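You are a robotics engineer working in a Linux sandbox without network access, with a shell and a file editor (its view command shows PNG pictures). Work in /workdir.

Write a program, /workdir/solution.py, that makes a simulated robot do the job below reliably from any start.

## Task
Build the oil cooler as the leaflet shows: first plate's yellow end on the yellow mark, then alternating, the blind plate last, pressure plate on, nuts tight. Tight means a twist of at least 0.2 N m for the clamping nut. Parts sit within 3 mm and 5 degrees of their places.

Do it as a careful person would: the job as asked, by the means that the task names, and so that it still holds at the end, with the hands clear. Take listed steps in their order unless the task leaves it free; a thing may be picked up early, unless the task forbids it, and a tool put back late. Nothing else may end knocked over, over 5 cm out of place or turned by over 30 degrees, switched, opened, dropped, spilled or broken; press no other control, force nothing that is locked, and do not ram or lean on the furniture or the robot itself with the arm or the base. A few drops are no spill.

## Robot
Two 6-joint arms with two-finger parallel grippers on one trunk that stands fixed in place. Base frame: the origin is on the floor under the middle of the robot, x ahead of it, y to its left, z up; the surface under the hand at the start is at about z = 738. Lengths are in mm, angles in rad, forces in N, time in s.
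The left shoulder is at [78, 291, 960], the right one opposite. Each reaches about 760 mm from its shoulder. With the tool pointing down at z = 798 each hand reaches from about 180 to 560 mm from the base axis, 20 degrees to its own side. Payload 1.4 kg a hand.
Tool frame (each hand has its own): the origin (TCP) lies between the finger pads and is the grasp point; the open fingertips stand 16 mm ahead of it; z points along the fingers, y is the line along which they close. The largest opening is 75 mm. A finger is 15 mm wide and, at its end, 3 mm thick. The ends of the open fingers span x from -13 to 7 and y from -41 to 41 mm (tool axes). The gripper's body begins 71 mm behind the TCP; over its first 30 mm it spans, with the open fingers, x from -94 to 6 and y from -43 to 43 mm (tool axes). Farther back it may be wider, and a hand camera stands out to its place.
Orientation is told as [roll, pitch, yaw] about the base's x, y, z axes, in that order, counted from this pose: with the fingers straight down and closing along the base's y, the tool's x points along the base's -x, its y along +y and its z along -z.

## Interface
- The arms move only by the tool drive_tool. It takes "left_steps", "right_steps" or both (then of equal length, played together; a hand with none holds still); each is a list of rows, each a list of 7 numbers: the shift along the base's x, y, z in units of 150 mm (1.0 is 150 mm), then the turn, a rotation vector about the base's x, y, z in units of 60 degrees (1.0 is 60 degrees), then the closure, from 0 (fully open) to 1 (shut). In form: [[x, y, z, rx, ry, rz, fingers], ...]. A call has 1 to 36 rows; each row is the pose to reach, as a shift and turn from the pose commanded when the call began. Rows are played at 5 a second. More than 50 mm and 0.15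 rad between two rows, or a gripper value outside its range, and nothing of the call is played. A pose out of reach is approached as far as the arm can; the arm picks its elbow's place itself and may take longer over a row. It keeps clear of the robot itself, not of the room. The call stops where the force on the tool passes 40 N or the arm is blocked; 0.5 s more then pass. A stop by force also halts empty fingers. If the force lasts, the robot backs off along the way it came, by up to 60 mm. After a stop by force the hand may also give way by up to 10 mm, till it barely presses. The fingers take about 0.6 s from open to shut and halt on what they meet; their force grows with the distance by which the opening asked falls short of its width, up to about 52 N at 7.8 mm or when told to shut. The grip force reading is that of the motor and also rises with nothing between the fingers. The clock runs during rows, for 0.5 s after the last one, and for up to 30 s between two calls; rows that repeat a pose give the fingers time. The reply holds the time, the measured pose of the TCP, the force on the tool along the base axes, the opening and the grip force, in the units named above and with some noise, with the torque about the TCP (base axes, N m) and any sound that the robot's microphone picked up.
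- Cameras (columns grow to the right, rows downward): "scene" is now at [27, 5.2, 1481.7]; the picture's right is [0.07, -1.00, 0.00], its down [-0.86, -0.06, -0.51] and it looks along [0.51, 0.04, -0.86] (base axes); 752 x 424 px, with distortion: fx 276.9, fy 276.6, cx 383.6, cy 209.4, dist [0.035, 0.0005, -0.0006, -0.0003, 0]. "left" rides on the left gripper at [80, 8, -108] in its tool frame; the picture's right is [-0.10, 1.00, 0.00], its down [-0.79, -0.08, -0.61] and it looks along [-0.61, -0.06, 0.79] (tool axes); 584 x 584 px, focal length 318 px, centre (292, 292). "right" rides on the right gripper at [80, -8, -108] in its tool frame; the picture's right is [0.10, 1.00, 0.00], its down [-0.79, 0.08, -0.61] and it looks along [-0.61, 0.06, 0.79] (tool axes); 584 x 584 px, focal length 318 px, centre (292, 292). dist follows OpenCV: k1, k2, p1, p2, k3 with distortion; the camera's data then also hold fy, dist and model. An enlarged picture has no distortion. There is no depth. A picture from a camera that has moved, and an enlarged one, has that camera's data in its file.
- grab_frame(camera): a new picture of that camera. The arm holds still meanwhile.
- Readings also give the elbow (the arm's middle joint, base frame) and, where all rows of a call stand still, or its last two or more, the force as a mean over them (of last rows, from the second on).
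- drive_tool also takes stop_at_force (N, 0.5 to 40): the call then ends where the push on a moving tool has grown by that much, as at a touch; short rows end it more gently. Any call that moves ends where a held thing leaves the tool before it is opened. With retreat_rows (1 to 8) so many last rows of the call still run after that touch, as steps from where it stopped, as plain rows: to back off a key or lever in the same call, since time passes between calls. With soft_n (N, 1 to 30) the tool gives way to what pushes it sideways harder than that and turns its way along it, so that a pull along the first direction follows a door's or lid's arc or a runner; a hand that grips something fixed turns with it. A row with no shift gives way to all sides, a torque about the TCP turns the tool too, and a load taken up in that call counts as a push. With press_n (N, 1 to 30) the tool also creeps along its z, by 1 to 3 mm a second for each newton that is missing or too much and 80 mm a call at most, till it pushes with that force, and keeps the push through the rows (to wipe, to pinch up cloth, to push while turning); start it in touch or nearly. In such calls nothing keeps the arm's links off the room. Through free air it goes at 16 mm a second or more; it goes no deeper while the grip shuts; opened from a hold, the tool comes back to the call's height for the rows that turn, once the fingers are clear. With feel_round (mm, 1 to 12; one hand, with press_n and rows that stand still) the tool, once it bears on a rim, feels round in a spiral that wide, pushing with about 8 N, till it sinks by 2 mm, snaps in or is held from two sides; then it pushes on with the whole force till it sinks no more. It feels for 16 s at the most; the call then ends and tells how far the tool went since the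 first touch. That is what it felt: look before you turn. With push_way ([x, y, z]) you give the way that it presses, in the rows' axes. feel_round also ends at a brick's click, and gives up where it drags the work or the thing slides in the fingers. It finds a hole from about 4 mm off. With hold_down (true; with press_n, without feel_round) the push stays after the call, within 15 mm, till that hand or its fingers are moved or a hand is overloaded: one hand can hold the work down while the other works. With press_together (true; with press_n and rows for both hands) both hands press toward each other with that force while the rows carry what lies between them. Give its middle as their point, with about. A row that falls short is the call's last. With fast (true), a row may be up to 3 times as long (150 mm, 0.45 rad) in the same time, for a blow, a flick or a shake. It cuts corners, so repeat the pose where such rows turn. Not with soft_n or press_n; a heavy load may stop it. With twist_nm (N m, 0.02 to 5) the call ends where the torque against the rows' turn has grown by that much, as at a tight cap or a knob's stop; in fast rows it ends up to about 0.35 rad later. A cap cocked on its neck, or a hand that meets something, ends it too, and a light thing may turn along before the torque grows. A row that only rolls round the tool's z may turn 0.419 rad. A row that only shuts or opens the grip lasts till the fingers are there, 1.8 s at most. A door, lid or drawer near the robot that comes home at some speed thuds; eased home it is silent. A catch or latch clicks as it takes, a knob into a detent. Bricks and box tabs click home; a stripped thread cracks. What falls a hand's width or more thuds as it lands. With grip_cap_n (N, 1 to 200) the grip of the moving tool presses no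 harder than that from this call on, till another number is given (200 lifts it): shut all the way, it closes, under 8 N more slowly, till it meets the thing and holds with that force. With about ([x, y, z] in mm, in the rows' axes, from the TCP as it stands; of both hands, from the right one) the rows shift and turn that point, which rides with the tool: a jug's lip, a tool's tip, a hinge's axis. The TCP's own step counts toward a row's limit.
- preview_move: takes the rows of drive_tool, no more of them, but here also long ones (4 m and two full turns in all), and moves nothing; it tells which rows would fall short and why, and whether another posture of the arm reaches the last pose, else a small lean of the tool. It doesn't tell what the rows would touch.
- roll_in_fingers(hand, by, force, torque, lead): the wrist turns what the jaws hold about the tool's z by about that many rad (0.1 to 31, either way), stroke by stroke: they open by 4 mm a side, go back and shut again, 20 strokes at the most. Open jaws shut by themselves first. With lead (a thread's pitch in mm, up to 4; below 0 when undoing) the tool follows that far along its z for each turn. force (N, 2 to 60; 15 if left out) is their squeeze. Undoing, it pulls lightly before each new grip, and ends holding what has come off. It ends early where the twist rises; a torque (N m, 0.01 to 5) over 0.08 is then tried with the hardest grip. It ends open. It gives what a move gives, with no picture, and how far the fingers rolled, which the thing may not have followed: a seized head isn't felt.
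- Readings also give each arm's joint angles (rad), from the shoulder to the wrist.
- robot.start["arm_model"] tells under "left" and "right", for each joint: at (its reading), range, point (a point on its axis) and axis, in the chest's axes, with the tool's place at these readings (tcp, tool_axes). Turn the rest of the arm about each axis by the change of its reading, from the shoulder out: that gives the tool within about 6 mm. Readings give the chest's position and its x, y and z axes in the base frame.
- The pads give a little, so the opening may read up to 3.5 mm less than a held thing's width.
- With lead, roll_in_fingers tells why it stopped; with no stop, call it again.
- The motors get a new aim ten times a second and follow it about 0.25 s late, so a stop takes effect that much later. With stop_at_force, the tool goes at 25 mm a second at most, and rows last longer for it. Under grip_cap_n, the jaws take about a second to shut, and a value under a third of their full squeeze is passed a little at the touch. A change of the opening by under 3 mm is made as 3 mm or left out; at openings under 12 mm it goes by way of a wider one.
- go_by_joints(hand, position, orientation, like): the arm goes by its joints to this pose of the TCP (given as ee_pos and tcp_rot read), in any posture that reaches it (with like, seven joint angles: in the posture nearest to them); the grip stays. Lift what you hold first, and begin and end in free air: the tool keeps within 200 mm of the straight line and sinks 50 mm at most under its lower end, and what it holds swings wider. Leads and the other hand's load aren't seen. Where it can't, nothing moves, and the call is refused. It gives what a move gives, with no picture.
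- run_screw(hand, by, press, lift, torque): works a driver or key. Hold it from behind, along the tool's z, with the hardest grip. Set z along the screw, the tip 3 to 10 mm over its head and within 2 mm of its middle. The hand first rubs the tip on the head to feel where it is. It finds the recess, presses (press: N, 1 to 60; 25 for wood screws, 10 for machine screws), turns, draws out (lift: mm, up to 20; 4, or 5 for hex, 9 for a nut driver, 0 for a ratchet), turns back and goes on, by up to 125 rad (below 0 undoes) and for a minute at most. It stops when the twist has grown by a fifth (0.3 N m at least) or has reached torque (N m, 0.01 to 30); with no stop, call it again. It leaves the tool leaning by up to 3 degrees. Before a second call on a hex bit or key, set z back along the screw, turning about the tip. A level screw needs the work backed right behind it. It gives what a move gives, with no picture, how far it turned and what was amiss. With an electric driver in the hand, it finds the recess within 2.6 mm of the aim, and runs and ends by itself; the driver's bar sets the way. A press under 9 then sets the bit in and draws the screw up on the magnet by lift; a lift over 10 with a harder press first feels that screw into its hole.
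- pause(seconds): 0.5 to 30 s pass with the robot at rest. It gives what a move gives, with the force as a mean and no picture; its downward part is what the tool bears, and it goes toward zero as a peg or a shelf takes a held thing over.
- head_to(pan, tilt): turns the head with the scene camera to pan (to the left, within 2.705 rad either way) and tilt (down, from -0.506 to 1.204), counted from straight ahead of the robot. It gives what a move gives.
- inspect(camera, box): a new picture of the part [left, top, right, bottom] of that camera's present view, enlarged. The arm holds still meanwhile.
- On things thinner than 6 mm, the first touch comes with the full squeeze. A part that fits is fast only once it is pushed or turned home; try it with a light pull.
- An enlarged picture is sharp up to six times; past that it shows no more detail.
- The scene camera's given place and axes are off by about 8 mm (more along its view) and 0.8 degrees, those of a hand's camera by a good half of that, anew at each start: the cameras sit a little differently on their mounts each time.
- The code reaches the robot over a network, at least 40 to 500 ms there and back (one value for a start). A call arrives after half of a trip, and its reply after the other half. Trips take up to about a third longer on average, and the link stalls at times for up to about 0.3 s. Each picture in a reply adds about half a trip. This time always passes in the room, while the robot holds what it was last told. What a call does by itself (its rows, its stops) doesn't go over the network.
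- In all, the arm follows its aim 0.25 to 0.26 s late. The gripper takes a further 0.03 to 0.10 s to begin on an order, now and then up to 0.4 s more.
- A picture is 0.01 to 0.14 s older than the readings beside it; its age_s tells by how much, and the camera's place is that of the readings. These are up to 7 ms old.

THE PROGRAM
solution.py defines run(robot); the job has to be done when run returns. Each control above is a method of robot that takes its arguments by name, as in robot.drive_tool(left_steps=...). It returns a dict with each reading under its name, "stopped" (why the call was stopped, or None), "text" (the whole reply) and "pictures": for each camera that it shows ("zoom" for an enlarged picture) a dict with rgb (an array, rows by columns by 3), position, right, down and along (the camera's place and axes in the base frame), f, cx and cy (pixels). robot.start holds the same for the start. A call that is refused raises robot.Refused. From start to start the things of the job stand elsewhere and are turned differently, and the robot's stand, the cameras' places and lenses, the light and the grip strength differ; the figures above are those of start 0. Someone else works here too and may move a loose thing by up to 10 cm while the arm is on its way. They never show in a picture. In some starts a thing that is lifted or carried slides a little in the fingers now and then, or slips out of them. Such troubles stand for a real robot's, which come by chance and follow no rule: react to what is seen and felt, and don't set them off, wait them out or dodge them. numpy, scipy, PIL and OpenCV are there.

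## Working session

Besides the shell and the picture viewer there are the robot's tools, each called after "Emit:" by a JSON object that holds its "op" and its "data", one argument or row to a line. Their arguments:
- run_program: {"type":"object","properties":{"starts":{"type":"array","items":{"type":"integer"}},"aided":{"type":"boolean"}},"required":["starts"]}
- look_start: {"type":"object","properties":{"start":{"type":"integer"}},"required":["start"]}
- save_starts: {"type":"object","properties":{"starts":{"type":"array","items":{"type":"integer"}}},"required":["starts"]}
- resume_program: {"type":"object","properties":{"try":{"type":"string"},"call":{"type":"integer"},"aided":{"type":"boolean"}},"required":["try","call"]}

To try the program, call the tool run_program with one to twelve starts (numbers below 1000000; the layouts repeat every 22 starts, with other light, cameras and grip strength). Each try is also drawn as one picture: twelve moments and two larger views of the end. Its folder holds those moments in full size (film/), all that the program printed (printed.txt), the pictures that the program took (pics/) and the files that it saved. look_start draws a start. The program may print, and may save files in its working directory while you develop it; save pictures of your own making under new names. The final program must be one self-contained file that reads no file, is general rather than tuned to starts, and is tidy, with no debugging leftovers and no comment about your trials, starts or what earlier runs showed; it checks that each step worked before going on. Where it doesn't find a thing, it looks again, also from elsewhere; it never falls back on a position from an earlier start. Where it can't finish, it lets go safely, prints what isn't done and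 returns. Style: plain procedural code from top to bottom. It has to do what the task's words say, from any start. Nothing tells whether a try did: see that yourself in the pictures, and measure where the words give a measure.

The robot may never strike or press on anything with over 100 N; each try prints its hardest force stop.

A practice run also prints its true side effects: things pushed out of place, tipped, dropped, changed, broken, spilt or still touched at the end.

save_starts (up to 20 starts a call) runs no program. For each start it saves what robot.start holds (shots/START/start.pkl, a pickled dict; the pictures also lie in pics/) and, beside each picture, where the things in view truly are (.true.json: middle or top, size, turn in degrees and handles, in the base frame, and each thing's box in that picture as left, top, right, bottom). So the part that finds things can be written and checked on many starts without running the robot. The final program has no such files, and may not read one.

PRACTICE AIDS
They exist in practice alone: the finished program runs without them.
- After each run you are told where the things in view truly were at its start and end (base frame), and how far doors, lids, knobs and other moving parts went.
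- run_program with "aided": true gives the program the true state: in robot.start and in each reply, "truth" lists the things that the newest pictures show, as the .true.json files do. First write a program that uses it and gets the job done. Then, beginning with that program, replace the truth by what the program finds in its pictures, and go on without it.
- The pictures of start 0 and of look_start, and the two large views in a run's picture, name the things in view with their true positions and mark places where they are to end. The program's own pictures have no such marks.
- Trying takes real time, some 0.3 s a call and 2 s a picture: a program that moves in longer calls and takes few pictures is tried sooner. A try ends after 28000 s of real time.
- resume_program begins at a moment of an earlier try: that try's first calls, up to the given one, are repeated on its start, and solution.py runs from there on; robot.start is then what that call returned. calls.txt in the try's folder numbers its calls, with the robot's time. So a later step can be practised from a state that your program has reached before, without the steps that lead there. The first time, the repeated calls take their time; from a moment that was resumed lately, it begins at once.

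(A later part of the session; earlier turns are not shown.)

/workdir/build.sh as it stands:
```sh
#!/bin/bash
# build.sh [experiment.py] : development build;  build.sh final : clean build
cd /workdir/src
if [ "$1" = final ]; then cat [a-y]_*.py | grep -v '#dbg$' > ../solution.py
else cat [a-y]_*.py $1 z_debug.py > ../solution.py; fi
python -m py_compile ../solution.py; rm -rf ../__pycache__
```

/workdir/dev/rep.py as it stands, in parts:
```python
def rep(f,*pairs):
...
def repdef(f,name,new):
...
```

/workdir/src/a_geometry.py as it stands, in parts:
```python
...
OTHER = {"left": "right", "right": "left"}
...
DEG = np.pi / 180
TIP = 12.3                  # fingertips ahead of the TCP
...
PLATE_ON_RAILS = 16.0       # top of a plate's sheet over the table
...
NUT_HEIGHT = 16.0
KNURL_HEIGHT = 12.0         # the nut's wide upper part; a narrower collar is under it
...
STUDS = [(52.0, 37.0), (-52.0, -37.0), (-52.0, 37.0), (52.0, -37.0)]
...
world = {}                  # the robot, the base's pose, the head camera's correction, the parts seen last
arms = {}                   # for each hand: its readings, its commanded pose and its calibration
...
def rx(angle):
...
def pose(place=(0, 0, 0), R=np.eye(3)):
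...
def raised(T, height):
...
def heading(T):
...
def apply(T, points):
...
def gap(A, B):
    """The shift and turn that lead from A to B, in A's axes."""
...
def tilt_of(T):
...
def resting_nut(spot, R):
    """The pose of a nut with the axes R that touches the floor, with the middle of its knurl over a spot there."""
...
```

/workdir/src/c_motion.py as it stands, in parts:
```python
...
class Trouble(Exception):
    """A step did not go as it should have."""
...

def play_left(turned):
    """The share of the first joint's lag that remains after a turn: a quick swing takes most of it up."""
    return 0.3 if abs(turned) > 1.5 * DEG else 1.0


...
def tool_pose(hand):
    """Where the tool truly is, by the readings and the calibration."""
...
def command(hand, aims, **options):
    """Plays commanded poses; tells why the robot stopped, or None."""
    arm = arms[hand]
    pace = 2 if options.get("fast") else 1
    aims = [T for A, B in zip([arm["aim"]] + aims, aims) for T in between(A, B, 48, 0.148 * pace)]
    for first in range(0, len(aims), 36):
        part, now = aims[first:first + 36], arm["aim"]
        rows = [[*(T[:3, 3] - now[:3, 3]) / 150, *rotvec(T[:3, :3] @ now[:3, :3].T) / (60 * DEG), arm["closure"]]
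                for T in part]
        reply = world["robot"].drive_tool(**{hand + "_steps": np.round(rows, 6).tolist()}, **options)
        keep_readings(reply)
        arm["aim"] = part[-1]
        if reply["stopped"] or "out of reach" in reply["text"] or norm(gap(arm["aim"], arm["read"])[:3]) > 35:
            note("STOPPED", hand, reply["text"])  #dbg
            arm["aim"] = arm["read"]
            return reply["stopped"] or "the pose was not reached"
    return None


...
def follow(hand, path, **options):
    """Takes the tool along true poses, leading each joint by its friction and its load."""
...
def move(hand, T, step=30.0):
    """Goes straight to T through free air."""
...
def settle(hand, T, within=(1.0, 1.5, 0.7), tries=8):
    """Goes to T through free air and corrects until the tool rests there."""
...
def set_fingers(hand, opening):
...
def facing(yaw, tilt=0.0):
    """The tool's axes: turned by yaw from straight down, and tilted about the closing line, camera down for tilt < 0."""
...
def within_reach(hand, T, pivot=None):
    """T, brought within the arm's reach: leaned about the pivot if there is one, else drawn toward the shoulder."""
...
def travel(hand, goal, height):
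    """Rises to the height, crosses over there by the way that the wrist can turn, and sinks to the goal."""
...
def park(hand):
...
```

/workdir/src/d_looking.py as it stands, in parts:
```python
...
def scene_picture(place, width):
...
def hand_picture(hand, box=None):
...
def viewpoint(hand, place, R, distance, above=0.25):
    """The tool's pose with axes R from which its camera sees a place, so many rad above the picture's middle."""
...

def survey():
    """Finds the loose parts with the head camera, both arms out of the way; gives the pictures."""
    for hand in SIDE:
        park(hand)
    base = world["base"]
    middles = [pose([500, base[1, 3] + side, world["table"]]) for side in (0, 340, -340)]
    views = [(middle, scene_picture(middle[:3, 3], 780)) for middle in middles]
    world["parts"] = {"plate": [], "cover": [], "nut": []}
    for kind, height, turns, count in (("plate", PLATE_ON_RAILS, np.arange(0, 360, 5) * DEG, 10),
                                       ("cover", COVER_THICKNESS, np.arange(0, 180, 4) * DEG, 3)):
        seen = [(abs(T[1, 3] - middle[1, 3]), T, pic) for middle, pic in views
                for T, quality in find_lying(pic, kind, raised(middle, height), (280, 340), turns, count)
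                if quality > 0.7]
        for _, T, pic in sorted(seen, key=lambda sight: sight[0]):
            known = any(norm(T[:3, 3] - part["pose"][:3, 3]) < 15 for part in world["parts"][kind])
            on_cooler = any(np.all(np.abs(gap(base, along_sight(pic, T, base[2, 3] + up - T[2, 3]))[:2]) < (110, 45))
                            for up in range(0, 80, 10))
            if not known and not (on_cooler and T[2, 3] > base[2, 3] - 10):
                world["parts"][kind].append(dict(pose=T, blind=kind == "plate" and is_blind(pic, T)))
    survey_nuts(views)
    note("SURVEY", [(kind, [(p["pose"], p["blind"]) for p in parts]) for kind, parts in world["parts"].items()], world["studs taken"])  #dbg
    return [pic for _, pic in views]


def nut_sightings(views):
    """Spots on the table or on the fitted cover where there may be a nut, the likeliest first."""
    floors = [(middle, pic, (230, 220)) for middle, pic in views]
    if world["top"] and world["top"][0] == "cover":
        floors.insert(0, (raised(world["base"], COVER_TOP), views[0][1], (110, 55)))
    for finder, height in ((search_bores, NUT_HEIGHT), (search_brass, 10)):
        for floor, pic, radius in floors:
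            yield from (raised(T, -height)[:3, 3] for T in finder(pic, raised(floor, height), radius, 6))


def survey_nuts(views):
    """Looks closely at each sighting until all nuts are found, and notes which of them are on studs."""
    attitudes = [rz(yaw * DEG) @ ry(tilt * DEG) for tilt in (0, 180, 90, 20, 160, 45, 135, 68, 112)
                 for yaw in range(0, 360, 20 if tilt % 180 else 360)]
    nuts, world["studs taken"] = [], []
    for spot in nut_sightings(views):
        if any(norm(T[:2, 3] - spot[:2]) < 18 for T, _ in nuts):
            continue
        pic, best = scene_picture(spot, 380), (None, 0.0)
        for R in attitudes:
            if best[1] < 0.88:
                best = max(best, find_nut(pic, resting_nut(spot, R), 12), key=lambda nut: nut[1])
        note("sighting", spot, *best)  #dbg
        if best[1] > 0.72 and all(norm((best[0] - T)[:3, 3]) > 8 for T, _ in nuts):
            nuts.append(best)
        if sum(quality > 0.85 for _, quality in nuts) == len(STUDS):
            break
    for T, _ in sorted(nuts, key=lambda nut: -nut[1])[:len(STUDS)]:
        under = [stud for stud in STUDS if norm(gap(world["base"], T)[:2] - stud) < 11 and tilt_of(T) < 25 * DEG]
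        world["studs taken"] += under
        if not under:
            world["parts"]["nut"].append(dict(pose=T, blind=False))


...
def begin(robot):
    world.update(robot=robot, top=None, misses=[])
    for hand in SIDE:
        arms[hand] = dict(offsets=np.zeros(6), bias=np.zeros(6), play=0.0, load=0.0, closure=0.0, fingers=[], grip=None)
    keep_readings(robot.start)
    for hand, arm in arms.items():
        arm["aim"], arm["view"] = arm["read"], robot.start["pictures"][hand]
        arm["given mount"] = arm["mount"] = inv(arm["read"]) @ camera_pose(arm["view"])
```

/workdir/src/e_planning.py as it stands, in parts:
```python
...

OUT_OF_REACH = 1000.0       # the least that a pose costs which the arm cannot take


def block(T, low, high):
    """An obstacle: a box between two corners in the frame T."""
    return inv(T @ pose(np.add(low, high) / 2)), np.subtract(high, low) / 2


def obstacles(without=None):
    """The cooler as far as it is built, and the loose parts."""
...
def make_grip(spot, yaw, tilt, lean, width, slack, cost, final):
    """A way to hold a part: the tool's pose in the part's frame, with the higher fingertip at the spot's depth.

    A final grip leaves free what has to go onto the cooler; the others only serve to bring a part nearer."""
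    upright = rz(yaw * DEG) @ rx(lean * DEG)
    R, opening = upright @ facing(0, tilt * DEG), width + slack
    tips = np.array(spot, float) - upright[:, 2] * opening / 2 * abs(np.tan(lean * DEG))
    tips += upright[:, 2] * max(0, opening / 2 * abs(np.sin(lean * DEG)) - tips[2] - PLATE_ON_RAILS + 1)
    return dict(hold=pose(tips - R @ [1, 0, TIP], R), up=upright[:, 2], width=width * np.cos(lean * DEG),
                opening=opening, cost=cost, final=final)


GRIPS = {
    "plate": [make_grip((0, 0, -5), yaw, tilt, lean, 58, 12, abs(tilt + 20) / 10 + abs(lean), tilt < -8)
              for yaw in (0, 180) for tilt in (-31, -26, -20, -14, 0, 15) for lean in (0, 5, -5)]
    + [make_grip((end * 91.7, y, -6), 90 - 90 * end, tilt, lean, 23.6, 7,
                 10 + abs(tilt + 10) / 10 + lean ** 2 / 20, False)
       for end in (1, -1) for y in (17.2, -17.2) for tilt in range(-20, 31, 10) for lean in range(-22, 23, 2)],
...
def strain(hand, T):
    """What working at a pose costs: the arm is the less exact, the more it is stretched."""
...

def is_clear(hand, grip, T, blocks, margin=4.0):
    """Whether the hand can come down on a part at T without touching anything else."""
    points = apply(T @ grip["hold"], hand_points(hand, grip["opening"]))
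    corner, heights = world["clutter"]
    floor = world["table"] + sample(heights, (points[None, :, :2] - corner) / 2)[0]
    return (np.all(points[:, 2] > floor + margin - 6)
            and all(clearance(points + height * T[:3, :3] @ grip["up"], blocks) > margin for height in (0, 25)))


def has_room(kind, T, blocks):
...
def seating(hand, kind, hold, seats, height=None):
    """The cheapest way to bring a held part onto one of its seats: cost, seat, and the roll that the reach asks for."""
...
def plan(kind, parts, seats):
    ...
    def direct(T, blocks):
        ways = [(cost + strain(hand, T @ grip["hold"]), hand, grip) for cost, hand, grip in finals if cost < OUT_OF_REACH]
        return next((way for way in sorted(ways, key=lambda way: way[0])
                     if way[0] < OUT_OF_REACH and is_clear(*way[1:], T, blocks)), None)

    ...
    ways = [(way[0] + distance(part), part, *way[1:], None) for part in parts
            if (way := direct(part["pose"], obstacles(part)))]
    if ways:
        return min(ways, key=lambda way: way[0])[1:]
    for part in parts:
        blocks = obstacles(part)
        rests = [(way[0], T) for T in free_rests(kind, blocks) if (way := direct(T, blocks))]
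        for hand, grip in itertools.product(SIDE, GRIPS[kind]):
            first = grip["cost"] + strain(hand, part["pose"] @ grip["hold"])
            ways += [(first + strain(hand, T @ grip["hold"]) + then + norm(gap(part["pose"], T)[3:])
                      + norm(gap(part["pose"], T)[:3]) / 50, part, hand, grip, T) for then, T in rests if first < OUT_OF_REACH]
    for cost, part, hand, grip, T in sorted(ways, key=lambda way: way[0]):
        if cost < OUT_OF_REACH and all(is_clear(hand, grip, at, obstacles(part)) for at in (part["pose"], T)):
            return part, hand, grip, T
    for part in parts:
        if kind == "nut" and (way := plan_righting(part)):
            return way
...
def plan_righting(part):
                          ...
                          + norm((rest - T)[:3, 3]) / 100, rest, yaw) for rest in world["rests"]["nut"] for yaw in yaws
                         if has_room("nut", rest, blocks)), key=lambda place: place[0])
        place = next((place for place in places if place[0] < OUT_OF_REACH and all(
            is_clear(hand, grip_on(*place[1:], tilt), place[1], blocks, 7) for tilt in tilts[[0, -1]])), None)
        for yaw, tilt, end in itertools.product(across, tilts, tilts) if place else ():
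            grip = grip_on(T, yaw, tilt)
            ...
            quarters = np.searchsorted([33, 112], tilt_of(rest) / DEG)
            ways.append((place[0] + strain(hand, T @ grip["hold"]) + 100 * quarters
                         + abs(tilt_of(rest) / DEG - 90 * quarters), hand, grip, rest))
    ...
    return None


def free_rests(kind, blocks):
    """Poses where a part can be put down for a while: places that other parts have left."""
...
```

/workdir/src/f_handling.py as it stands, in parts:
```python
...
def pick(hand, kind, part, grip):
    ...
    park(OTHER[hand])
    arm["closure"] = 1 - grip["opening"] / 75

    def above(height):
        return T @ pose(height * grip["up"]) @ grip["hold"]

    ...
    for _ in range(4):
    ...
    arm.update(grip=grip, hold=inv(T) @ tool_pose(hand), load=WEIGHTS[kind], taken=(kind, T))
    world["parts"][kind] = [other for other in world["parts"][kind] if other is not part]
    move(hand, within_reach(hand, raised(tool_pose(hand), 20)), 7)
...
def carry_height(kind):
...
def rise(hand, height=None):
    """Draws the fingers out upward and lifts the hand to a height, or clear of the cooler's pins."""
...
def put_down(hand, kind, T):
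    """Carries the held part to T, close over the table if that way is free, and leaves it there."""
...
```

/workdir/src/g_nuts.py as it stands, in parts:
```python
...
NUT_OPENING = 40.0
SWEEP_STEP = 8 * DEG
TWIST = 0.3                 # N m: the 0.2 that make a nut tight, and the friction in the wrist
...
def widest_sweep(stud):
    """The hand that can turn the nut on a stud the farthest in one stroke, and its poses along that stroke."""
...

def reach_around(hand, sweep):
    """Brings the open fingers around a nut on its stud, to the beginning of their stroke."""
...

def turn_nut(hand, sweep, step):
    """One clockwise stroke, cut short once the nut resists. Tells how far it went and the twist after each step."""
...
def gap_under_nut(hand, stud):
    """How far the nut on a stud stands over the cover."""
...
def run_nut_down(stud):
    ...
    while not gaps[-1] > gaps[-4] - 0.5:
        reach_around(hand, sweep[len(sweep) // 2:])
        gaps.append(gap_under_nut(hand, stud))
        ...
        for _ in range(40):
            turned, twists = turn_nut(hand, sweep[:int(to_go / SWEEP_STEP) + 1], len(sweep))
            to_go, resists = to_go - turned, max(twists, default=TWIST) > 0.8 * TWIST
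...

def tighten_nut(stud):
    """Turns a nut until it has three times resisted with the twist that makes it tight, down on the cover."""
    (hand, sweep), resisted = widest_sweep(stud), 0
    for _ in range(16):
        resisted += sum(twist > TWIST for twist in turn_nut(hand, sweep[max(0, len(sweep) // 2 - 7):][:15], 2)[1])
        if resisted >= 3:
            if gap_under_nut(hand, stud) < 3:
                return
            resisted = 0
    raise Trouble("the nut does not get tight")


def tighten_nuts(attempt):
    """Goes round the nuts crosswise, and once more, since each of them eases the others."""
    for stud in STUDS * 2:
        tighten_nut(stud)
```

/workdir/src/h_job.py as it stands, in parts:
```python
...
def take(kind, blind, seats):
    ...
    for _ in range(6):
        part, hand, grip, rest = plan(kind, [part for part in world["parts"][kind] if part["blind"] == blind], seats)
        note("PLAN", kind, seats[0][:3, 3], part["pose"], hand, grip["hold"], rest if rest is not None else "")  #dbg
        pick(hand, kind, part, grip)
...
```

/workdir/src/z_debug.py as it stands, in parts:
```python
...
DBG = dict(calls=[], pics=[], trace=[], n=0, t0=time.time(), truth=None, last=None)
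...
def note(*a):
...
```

```bash
cd /workdir/dev; cat > ed.py <<'E'
from rep import *
rep('c_motion.py',''' or norm(gap(arm["aim"], arm["read"])[:3]) > 35:''',':')
repdef('g_nuts.py','reach_around','''
def reach_around(hand, sweep, goal):
    """Brings the open fingers around a nut on its stud, to the pose of the sweep with this number."""
    middle = sweep[len(sweep) // 2]
    if norm(gap(middle, tool_pose(hand))[:3]) > 25:
        rise(OTHER[hand])
        park(OTHER[hand])
        rise(hand)
        arms[hand]["closure"] = 1 - NUT_OPENING / 75
        travel(hand, within_reach(hand, raised(middle, 28)), carry_height("nut"))
        settle(hand, raised(middle, 24), (2, 3, 1))
        move(hand, middle, 10)
    nearest = int(np.argmin([norm(gap(T, tool_pose(hand))[3:]) for T in sweep]))
    if nearest != goal:
        follow(hand, sweep[goal:nearest:2 * np.sign(nearest - goal)][::-1], fast=True)
    settle(hand, sweep[goal], (2, 2.5, 1), 3)
''')
repdef('g_nuts.py','turn_nut','''
def turn_nut(hand, sweep, stops):
    """One clockwise stroke by these poses of the sweep, cut short once the nut has resisted three times.

    Tells how far it went, and the twist at each stop."""
    arm, twists = arms[hand], []
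    reach_around(hand, sweep, stops[0])
    set_fingers(hand, 0)
    if not 22.5 < arm["opening"] < 28.5:
        raise Trouble("the fingers did not close on the nut")
    start = heading(tool_pose(hand))
    try:
        for first, last in itertools.pairwise(stops):
            follow(hand, sweep[first + 1:last + 1])
            twists.append(arm["torque"][2])
            if sum(twist > TWIST for twist in twists) == 3:
                break
    except Trouble as stop:
        if "left the tool" not in str(stop):        # which is how fingers that skid over the knurl are reported
            raise
    turned = (start - heading(tool_pose(hand)) + 1) % (2 * np.pi) - 1
    note("stroke", turned / DEG, np.array(twists), DBG["last"][hand + "_grasp_force"])  #dbg
    set_fingers(hand, NUT_OPENING)
    return turned, twists
''')
rep('g_nuts.py','reach_around(hand, sweep[len(sweep) // 2:])','reach_around(hand, sweep, len(sweep) // 2)',
'turn_nut(hand, sweep[:int(to_go / SWEEP_STEP) + 1], len(sweep))','turn_nut(hand, sweep, (0, min(int(to_go / SWEEP_STEP), len(sweep) - 1)))')
repdef('g_nuts.py','tighten_nut','''
def tighten_nut(stud):
    """Turns a nut until it is down on the cover and keeps resisting; tells whether it was tight already."""
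    (hand, sweep), twists = widest_sweep(stud), []
    for _ in range(16):
        twists += turn_nut(hand, sweep, range(max(0, len(sweep) // 2 - 7), len(sweep), 2)[:8])[1]
        if sum(twist > TWIST for twist in twists[-6:]) >= 3 and gap_under_nut(hand, stud) < 3:
            return max(twists[:2]) > TWIST
    raise Trouble("the nut does not get tight")
''')
repdef('g_nuts.py','tighten_nuts','''
def tighten_nuts(attempt):
    """Goes round the nuts crosswise until all of them are found tight, since each of them eases the others."""
    for _ in range(4):
        if all([tighten_nut(stud) for stud in STUDS]):
            return
    raise Trouble("the nuts do not stay tight")
''')
# grips
rep('e_planning.py','''    tips += upright[:, 2] * max(0, opening / 2 * abs(np.sin(lean * DEG)) - tips[2] - PLATE_ON_RAILS + 1)
''','''    lowest = tips[2] - np.abs(R[2, :2]) @ [5, opening / 2 + 2]
    tips += upright[:, 2] * max(0, 0.5 - PLATE_ON_RAILS - lowest)
''','''    + [make_grip((end * 91.7''','''    + [make_grip((x, 0, -2.5), yaw, tilt, 0, 58, 12, 30 + abs(tilt) / 10 + abs(x) / 10, False)
       for x in (0, 25, -25) for yaw in (0, 180) for tilt in (-30, -15, 0, 15, 25)]
    + [make_grip((end * 91.7''')
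rep('e_planning.py','''def is_clear(''','''def taking(hand, grip, T):
    """What it costs to take a part at T; a grip counts the more, the more often it has failed there."""
    tool = T @ grip["hold"]
    return strain(hand, tool) + 25 * sum(norm((tool - failed)[:3, 3]) < 12 for failed in world["misses"][hand])


def is_clear(''','ways = [(cost + strain(hand, T @ grip["hold"]), hand, grip)','ways = [(cost + taking(hand, grip, T), hand, grip)',
'first = grip["cost"] + strain(hand, part["pose"] @ grip["hold"])','first = grip["cost"] + taking(hand, grip, part["pose"])',
'place[0] + strain(hand, T @ grip["hold"]) + 100','place[0] + taking(hand, grip, T) + 100')
E
python ed.py; python --version; sed -n '/^def plan(/,/^def plan_righting/p' ../src/e_planning.py; cat t21.py | head -40
```

```text
Python 3.13.15
def plan(kind, parts, seats):
    """The next move toward getting one of the parts onto a seat: part, hand, grip, and a place to put it down first
    if no hand can do it in one go."""
    finals = [(grip["cost"] + seating(hand, kind, grip["hold"], seats)[0], hand, grip)
              for hand in SIDE for grip in GRIPS[kind] if grip["final"]]

    def direct(T, blocks):
        ways = [(cost + taking(hand, grip, T), hand, grip) for cost, hand, grip in finals if cost < OUT_OF_REACH]
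        return next((way for way in sorted(ways, key=lambda way: way[0])
                     if way[0] < OUT_OF_REACH and is_clear(*way[1:], T, blocks)), None)

    def distance(part):
        return norm((world["base"] @ seats[0] - part["pose"])[:3, 3]) / 30

    ways = [(way[0] + distance(part), part, *way[1:], None) for part in parts
            if (way := direct(part["pose"], obstacles(part)))]
    if ways:
        return min(ways, key=lambda way: way[0])[1:]
    for part in parts:
        blocks = obstacles(part)
        rests = [(way[0], T) for T in free_rests(kind, blocks) if (way := direct(T, blocks))]
        for hand, grip in itertools.product(SIDE, GRIPS[kind]):
            first = grip["cost"] + taking(hand, grip, part["pose"])
            ways += [(first + strain(hand, T @ grip["hold"]) + then + norm(gap(part["pose"], T)[3:])
                      + norm(gap(part["pose"], T)[:3]) / 50, part, hand, grip, T) for then, T in rests if first < OUT_OF_REACH]
    for cost, part, hand, grip, T in sorted(ways, key=lambda way: way[0]):
        if cost < OUT_OF_REACH and all(is_clear(hand, grip, at, obstacles(part)) for at in (part["pose"], T)):
            return part, hand, grip, T
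    for part in parts:
        if kind == "nut" and (way := plan_righting(part)):
            return way
    raise Trouble(f"no {kind} was found that a hand can get at")


def plan_righting(part):
from w import *
Ws=pickle.load(open('t9.pkl','rb'))
for h in SIDE: arms[h]=dict(offsets=np.zeros(6))
for s in Ws:
    L=load('008_start%d'%s);tr=L[0]['truth'];B=levelled(Ws[s]);table=[t for t in tr if t['name']=='blind plate'][0]['centre'][2]-16;B[2,3]=table+52
    P=lambda t,z:pose([*t['centre'][:2],table+z],rz(t['yaw']*DEG+np.pi))
    world.update(base=B,table=table,top=None,clutter=(np.zeros(2),np.zeros((3,3),np.float32)),parts=dict(plate=[dict(pose=P(t,16),blind='blind' in t['name']) for t in tr if t['name'] in('blind plate','channel plate')],cover=[dict(pose=P(t,8),blind=False) for t in tr if 'pressure' in t['name']],nut=[dict(pose=P(t,16),blind=False) for t in tr if 'nut' in t['name']]))
    plates, covers = [[part["pose"] for part in world["parts"][kind]] for kind in ("plate", "cover")]
    world["rests"] = {"plate": plates, "cover": covers, "nut": [T @ pose([x, 0, 8]) for T in covers for x in (-60, 0, 60)]}
    steps=[('plate',k==8,[pose([0,0,4*k+2],rz(k*np.pi))]) for k in range(9)]+[('cover',False,[pose([0,0,44],rz(a)) for a in (0,np.pi)])]+[('nut',False,[pose([*u,60],rz(a*DEG)) for a in range(0,360,15)]) for u in STUDS]
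    out=[];t0=time.time()
    for kind,blind,seats in steps:
        for i in range(3):
            try: part,hand,grip,rest=plan(kind,[p for p in world['parts'][kind] if p['blind']==blind],seats)
            except Trouble as e: out.append('FAIL');break
            if rest is not None: out.append('%s>(%d,%s%d,%d)'%(hand[0],spare_reach(hand,part['pose']@grip['hold']),'em'[int(grip['width']>40)],round(np.arccos(grip['up'][2])/DEG),norm(gap(part['pose'],rest)[3:])/DEG));part['pose']=rest;continue
            c,seat,roll=seating(hand,kind,grip['hold'],seats)
            out.append('%s t%d l%d r%d s%.0f|'%(hand[0].upper(),round(np.arcsin(-grip['hold'][2,0])/DEG),round(np.arccos(grip['up'][2])/DEG),round(roll/DEG),c-.6*abs(roll/DEG)))
            world['parts'][kind]=[p for p in world['parts'][kind] if p is not part]
            if kind!='nut':world['top']=kind,seat
            break
    print(s,B[:2,3].round(),' '.join(out).replace(' l0','').replace(' r0',''),[len(widest_sweep(u)[1]) for u in STUDS],round(time.time()-t0))
```

```bash
cd /workdir/dev; cat > ed.py <<'E'
from rep import *
repdef('e_planning.py','plan','''
def plan(kind, parts, seats, margin):
    """The next move toward getting one of the parts onto a seat: part, hand, grip, and a place to put it down first
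    if no hand can do it well in one go. None if there is no such move."""
    finals = [(grip["cost"] + seating(hand, kind, grip["hold"], seats)[0], hand, grip)
              for hand in SIDE for grip in GRIPS[kind] if grip["final"]]

    def direct(T, blocks):
        grips = [(cost + taking(hand, grip, T), hand, grip) for cost, hand, grip in finals if cost < OUT_OF_REACH]
        return cheapest(grips, lambda hand, grip: is_clear(hand, grip, T, blocks, margin))

    def is_possible(part, hand, grip, rest):
        return rest is None or all(is_clear(hand, grip, T, obstacles(part), margin) for T in (part["pose"], rest))

    ways = [(way[0] + norm((world["base"] - part["pose"])[:3, 3]) / 30, part, *way[1:], None) for part in parts
            if (way := direct(part["pose"], obstacles(part)))]
    for part in parts if all(way[0] > 2 * FAILURE for way in ways) else ():
        blocks = obstacles(part)
        rests = [(way[0] + norm(gap(part["pose"], T) / [50, 50, 50, 1, 1, 1]), T)
                 for T in free_rests(kind, blocks) if (way := direct(T, blocks))]
        for hand, grip in itertools.product(SIDE, GRIPS[kind]):
            first = grip["cost"] + taking(hand, grip, part["pose"])
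            if first < OUT_OF_REACH:
                ways += [(first + strain(hand, T @ grip["hold"]) + then, part, hand, grip, T) for then, T in rests]
    way = cheapest(ways, is_possible)
    return way and way[1:]
''')
repdef('e_planning.py','plan_righting','''
def plan_righting(nuts, margin):
    """A move that tips a fallen nut toward upright, or at least brings it to where a hand can do so; or None."""
    yaws, tilts, ways = np.arange(0, 360, 15) * DEG, np.arange(-42, 31, 12) * DEG, []

    def around(nut, yaw, tilt):
        R = facing(yaw, tilt)
        return pose(apply(nut, [0, 0, -KNURL_HEIGHT / 2]) - R @ [1, 0, TIP - 2], R)

    def grip_on(nut, yaw, tilt):
        return dict(hold=inv(nut) @ around(nut, yaw, tilt), up=nut[2, :3], width=26, opening=40, final=False)

    def tipping_place(hand, T, blocks):
        ends = tilts[[0, -1]]
        places = [(sum(strain(hand, around(rest, yaw, end)) for end in ends) + norm((rest - T)[:3, 3]) / 100, rest, yaw)
                  for rest in world["rests"]["nut"] if has_room("nut", rest, blocks) for yaw in yaws]
        return cheapest(places, lambda rest, yaw: all(
            is_clear(hand, grip_on(rest, yaw, end), rest, blocks, margin + 3) for end in ends))

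    for nut, hand in itertools.product(nuts, SIDE):
        T = nut["pose"]
        across = yaws if abs(T[2, 2]) > 0.99 else np.arctan2(T[1, 2], T[0, 2]) + np.array([0, np.pi])
        place = tipping_place(hand, T, obstacles(nut))
        for yaw, tilt, end in itertools.product(across, tilts, tilts) if place else ():
            grip = grip_on(T, yaw, tilt)
            rest = resting_nut(apply(place[1], [0, 0, -NUT_HEIGHT]), facing(place[2], end) @ grip["hold"][:3, :3].T)
            quarters = np.searchsorted([33, 112], tilt_of(rest) / DEG)       # of a turn, that it will settle at
            cost = place[0] + taking(hand, grip, T) + 100 * quarters + abs(tilt_of(rest) / DEG - 90 * quarters)
            ways.append((cost, nut, hand, grip, rest))
    way = cheapest(ways, lambda nut, hand, grip, _: is_clear(hand, grip, nut["pose"], obstacles(nut), margin))
    return way and way[1:]


def next_move(kind, parts, seats):
    for margin in (4.0, 0.5):
        way = plan(kind, parts, seats, margin) or (kind == "nut" and plan_righting(parts, margin))
        if way:
            return way
    raise Missing(f"no {kind} was found that a hand can get at")
''')
rep('e_planning.py','''def block(''','''def cheapest(ways, is_possible):
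    """Of ways that begin with their cost, the cheapest one within reach that is possible, or None."""
    return next((way for way in sorted(ways, key=lambda way: way[0])
                 if way[0] < OUT_OF_REACH and is_possible(*way[1:])), None)


def block(''','''cannot take
''','''cannot take
FAILURE = 25.0              # what a grip costs more for each time that it has failed
''','25 * sum(norm((tool - failed)[:3, 3]) < 12 for failed in world["misses"][hand])','FAILURE * sum(norm((tool - failed)[:3, 3]) < 12 for failed in arms[hand]["failed"])')
rep('c_motion.py','''def play_left(''','''class Missing(Trouble):
    """The part that comes next is not among those seen."""


def play_left(''')
rep('d_looking.py',', misses=[])',')','''dict(offsets=np.zeros(6), bias=np.zeros(6), play=0.0, load=0.0, closure=0.0, fingers=[], grip=None)''',
'''dict(offsets=np.zeros(6), bias=np.zeros(6), play=0.0, load=0.0, closure=0.0, fingers=[], grip=None,
                          failed=[])''',
'''def survey():
    """Finds the loose parts with the head camera, both arms out of the way; gives the pictures."""
''','''def views_by_hand():
    """Each hand looks behind the cooler and over its own side of the table."""
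    base, views = world["base"], []
    for hand, s in SIDE.items():
        for x, y, yaw, tilt, distance in ((100, 0, -80, 15, 320), (0, 330, 0, 10, 400)):
            middle = pose([base[0, 3] + x, base[1, 3] + s * y, world["table"]])
            goal = viewpoint(hand, middle[:3, 3], facing(s * yaw * DEG, tilt * DEG), distance)
            travel(hand, within_reach(hand, raised(goal, max(0, base[2, 3] + 110 - goal[2, 3]))), base[2, 3] + 130)
            views.append((middle, hand_picture(hand)))
        park(hand)
    return views


def survey(by_hand=False):
    """Finds the loose parts with the head camera, and with the hands' too if asked; gives the pictures."""
''','''for middle in middles]
    world["parts"]''','''for middle in middles]
    views += views_by_hand() if by_hand else []
    world["parts"]''',
'''yield from (raised(T, -height)[:3, 3] for T''','''yield from ((raised(T, -height)[:3, 3], pic) for T''',
'for spot in nut_sightings(views):','for spot, pic in nut_sightings(views):',
'''        pic, best = scene_picture(spot, 380), (None, 0.0)
''','''        if norm(pic["pose"][:3, 3] - spot) > 600:
            pic = scene_picture(spot, 380)
        best = None, 0.0
''','''seen = [(abs(T[1, 3] - middle[1, 3]), T, pic) for''','''seen = [(quality, T, pic) for''','key=lambda sight: sight[0]','key=lambda sight: -sight[0]')
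rep('f_handling.py','''    arm["closure"] = 1 - grip["opening"] / 75

''','''    arm["closure"] = 1 - grip["opening"] / 75
    arm["failed"].append(T @ grip["hold"])      # taken back once the fingers have closed on the part

''','''    world["parts"][kind] = [other''','''    arm["failed"].pop()
    world["parts"][kind] = [other''')
rep('h_job.py','''            survey()
    raise Trouble("the step''','''            survey(by_hand=isinstance(trouble, Missing))
    raise Trouble("the step''','''        part, hand, grip, rest = plan(kind, [part for part in world["parts"][kind] if part["blind"] == blind], seats)
''','''        parts = [part for part in world["parts"][kind] if part["blind"] == blind]
        part, hand, grip, rest = next_move(kind, parts, seats)
''')
E
python ed.py; sed -i 's/arms\[h\]=dict(offsets=np.zeros(6))/arms[h]=dict(offsets=np.zeros(6),failed=[])/; s/rest=plan(/rest=next_move(/' t21.py; sed -i 's/rest=plan(/rest=next_move(/; s/arms.update(D\[.arms.\])/arms.update({h:dict(a,failed=[]) for h,a in D["arms"].items()})/' t27.py; python t21.py | cut -c1-330
```

```text
0 [488.  65.] L t20 s0| L t20 s0| L t20 s0| R t26 r-7 s2| L t26 s0| R t26 l5 r-2 s2| R t31 l5 s1| l>(10,e8,0) L t20 s0| l>(14,e6,2) L t20 s0| L t20 s0| L t15 s0| R t28 s1| L t15 s0| R t40 s1| [28, 16, 27, 21] 2
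1 [532.  21.] L t31 r-4 s2| L t31 r-4 s2| R t31 r-7 s2| R t31 r-7 s2| L t31 l5 s1| R t26 l5 r-6 s1| r>(14,e8,0) R t31 r-7 s2| l>(3,e16,0) L t31 r-4 s2| r>(7,e10,3) R t31 r-7 s2| L t45 s1| L t22 s0| R t34 s0| R t22 s0| L t28 s1| [25, 13, 20, 14] 3
2 [522.  99.] L t26 s0| L t26 s0| L t26 s0| r>(128,m0,180) L t31 s0| L t31 l5 s0| r>(21,m5,180) L t31 s0| l>(9,e10,0) L t20 s1| r>(8,e18,180) L t31 s0| l>(16,e6,7) L t20 s1| L t25 s1| L t15 s0| L t28 s1| R t28 s0| r>(85,e0,1) L t22 s0| [27, 13, 20, 20] 4
4 [519.  19.] L t31 r-1 s2| L t26 r-4 s1| R t31 r-3 s2| L t31 r-1 s2| R t31 r-3 s2| R t20 l5 r-6 s2| r>(13,e8,0) R t31 r-3 s2| l>(14,e12,0) L t26 r-4 s1| r>(15,e4,1) R t31 r-3 s2| R t45 s0| L t15 s0| R t28 s0| R t15 s0| L t28 s0| [27, 15, 21, 16] 3
5 [535.  24.] L t31 r-3 s2| L t31 r-3 s2| L t31 r-3 s2| R t31 r-8 s4| R t31 l5 r-5 s2| R t31 r-8 s4| l>(8,e10,0) L t31 r-3 s2| r>(6,e14,0) R t31 r-8 s4| l>(4,e16,2) L t31 r-3 s2| L t45 s0| L t15 s0| L t40 s0| R t22 s0| R t40 s4| [25, 11, 18, 14] 2
7 [554.   1.] L t31 r-8 s2| L t31 r-8 s2| L t31 r-8 s2| R t31 r-8 s5| R t31 r-8 s5| r>(14,m5,0) R t31 r-8 s5| l>(10,e8,0) L t31 r-8 s2| r>(8,e20,0) R t31 r-8 s5| l>(7,e20,9) L t31 r-8 s2| L t45 r-1 s2| L t22 s0| R t34 s1| R t22 s0| L t34 s0| [19, 11, 19, 12] 3
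11 [498. -13.] R t31 s0| R t31 s0| L t31 s1| R t31 s0| L t31 s1| L t20 r-7 s2| r>(19,e8,0) R t31 s0| l>(12,e8,0) L t20 r-7 s2| r>(16,e6,9) R t31 s0| R t35 s0| L t15 s0| R t22 s1| R t22 s0| L t28 s0| [28, 17, 28, 16] 3
13 [488.  74.] L t20 s0| L t20 s0| L t20 s0| R t26 r-8 s2| L t26 s0| R t31 r-4 s2| l>(11,e8,0) L t20 s0| r>(19,e6,180) L t26 s0| l>(12,e8,0) L t20 s0| L t20 s0| L t15 s0| L t28 s0| R t15 s1| R t40 s2| [28, 16, 27, 23] 3
14 [514.  93.] L t20 s1| L t20 s1| L t20 s1| L t14 l5 r-8 s8| L t31 l5 s0| r>(25,m0,180) L t26 s0| r>(19,e6,0) L t26 s0| l>(9,e6,0) L t20 s1| l>(13,e12,10) L t20 s1| L t25 s1| L t15 s0| L t40 s0| R t28 s0| r>(52,e0,1) L t22 s0| [27, 15, 24, 18] 4
15 [497.  60.] L t20 s0| L t20 s0| L t20 s0| R t31 r-3 s2| L t31 s0| R t26 r-7 s2| R t31 l5 s1| l>(14,e6,0) L t14 s1| l>(13,e0,9) L t20 s0| L t20 s1| L t15 s0| L t28 s0| R t15 s1| R t40 s1| [28, 16, 25, 19] 2
16 [ 499. -178.] R t20 s0| R t20 s0| R t20 s0| R t20 s0| R t20 s0| R t31 l5 s0| l>(33,m0,0) R t20 s0| l>(18,e6,0) R t20 s1| r>(11,e12,4) R t20 s0| R t20 s0| R t15 s0| R t15 s0| R t40 s0| L t40 s6| [28, 28, 28, 21] 3
19 [536. 112.] L t31 r-1 s1| L t31 r-1 s1| L t31 r-1 s1| L t26 r-2 s1| L t14 r-7 s1| r>(60,m0,0) L t14 r-7 s1| r>(18,m5,0) L t31 r-1 s1| l>(4,e14,0) L t31 r-1 s1| l>(8,e14,176) L t31 r-1 s1| L t40 r-1 s1| L t15 s0| L t34 s0| R t28 s1| L t40 s0| [28, 14, 23, 16] 3
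```

```bash
cd /workdir; cat > dev/e12.py <<'E'
_fit_nut = fit_nut
def fit_nut(stud, attempt):
    if stud == STUDS[0] and not attempt:
        flip = pose([0, 0, -6], rx(np.pi)) @ pose([0, 0, 6])
        for k in range(2):
            nut = max(world["parts"]["nut"], key=lambda p: tilt_of(p["pose"]) - p["pose"][0, 3] / 2000)
            true = nut["pose"]; nut["pose"] = true @ flip
            _, hand, grip, rest = plan_righting([nut], 4)
            nut["pose"] = true
            note("FLIP", true, hand, rest @ flip)
            pick(hand, "nut", nut, dict(grip, hold=flip @ grip["hold"], up=flip[:3, :3] @ grip["up"]))
            put_down(hand, "nut", resting_nut([*rest[:2, 3], world["table"]], (rest @ flip)[:3, :3]))
            survey(k == 1)
    _fit_nut(stud, attempt)
E
./build.sh ../dev/e12.py
```

```text
(no output)
```

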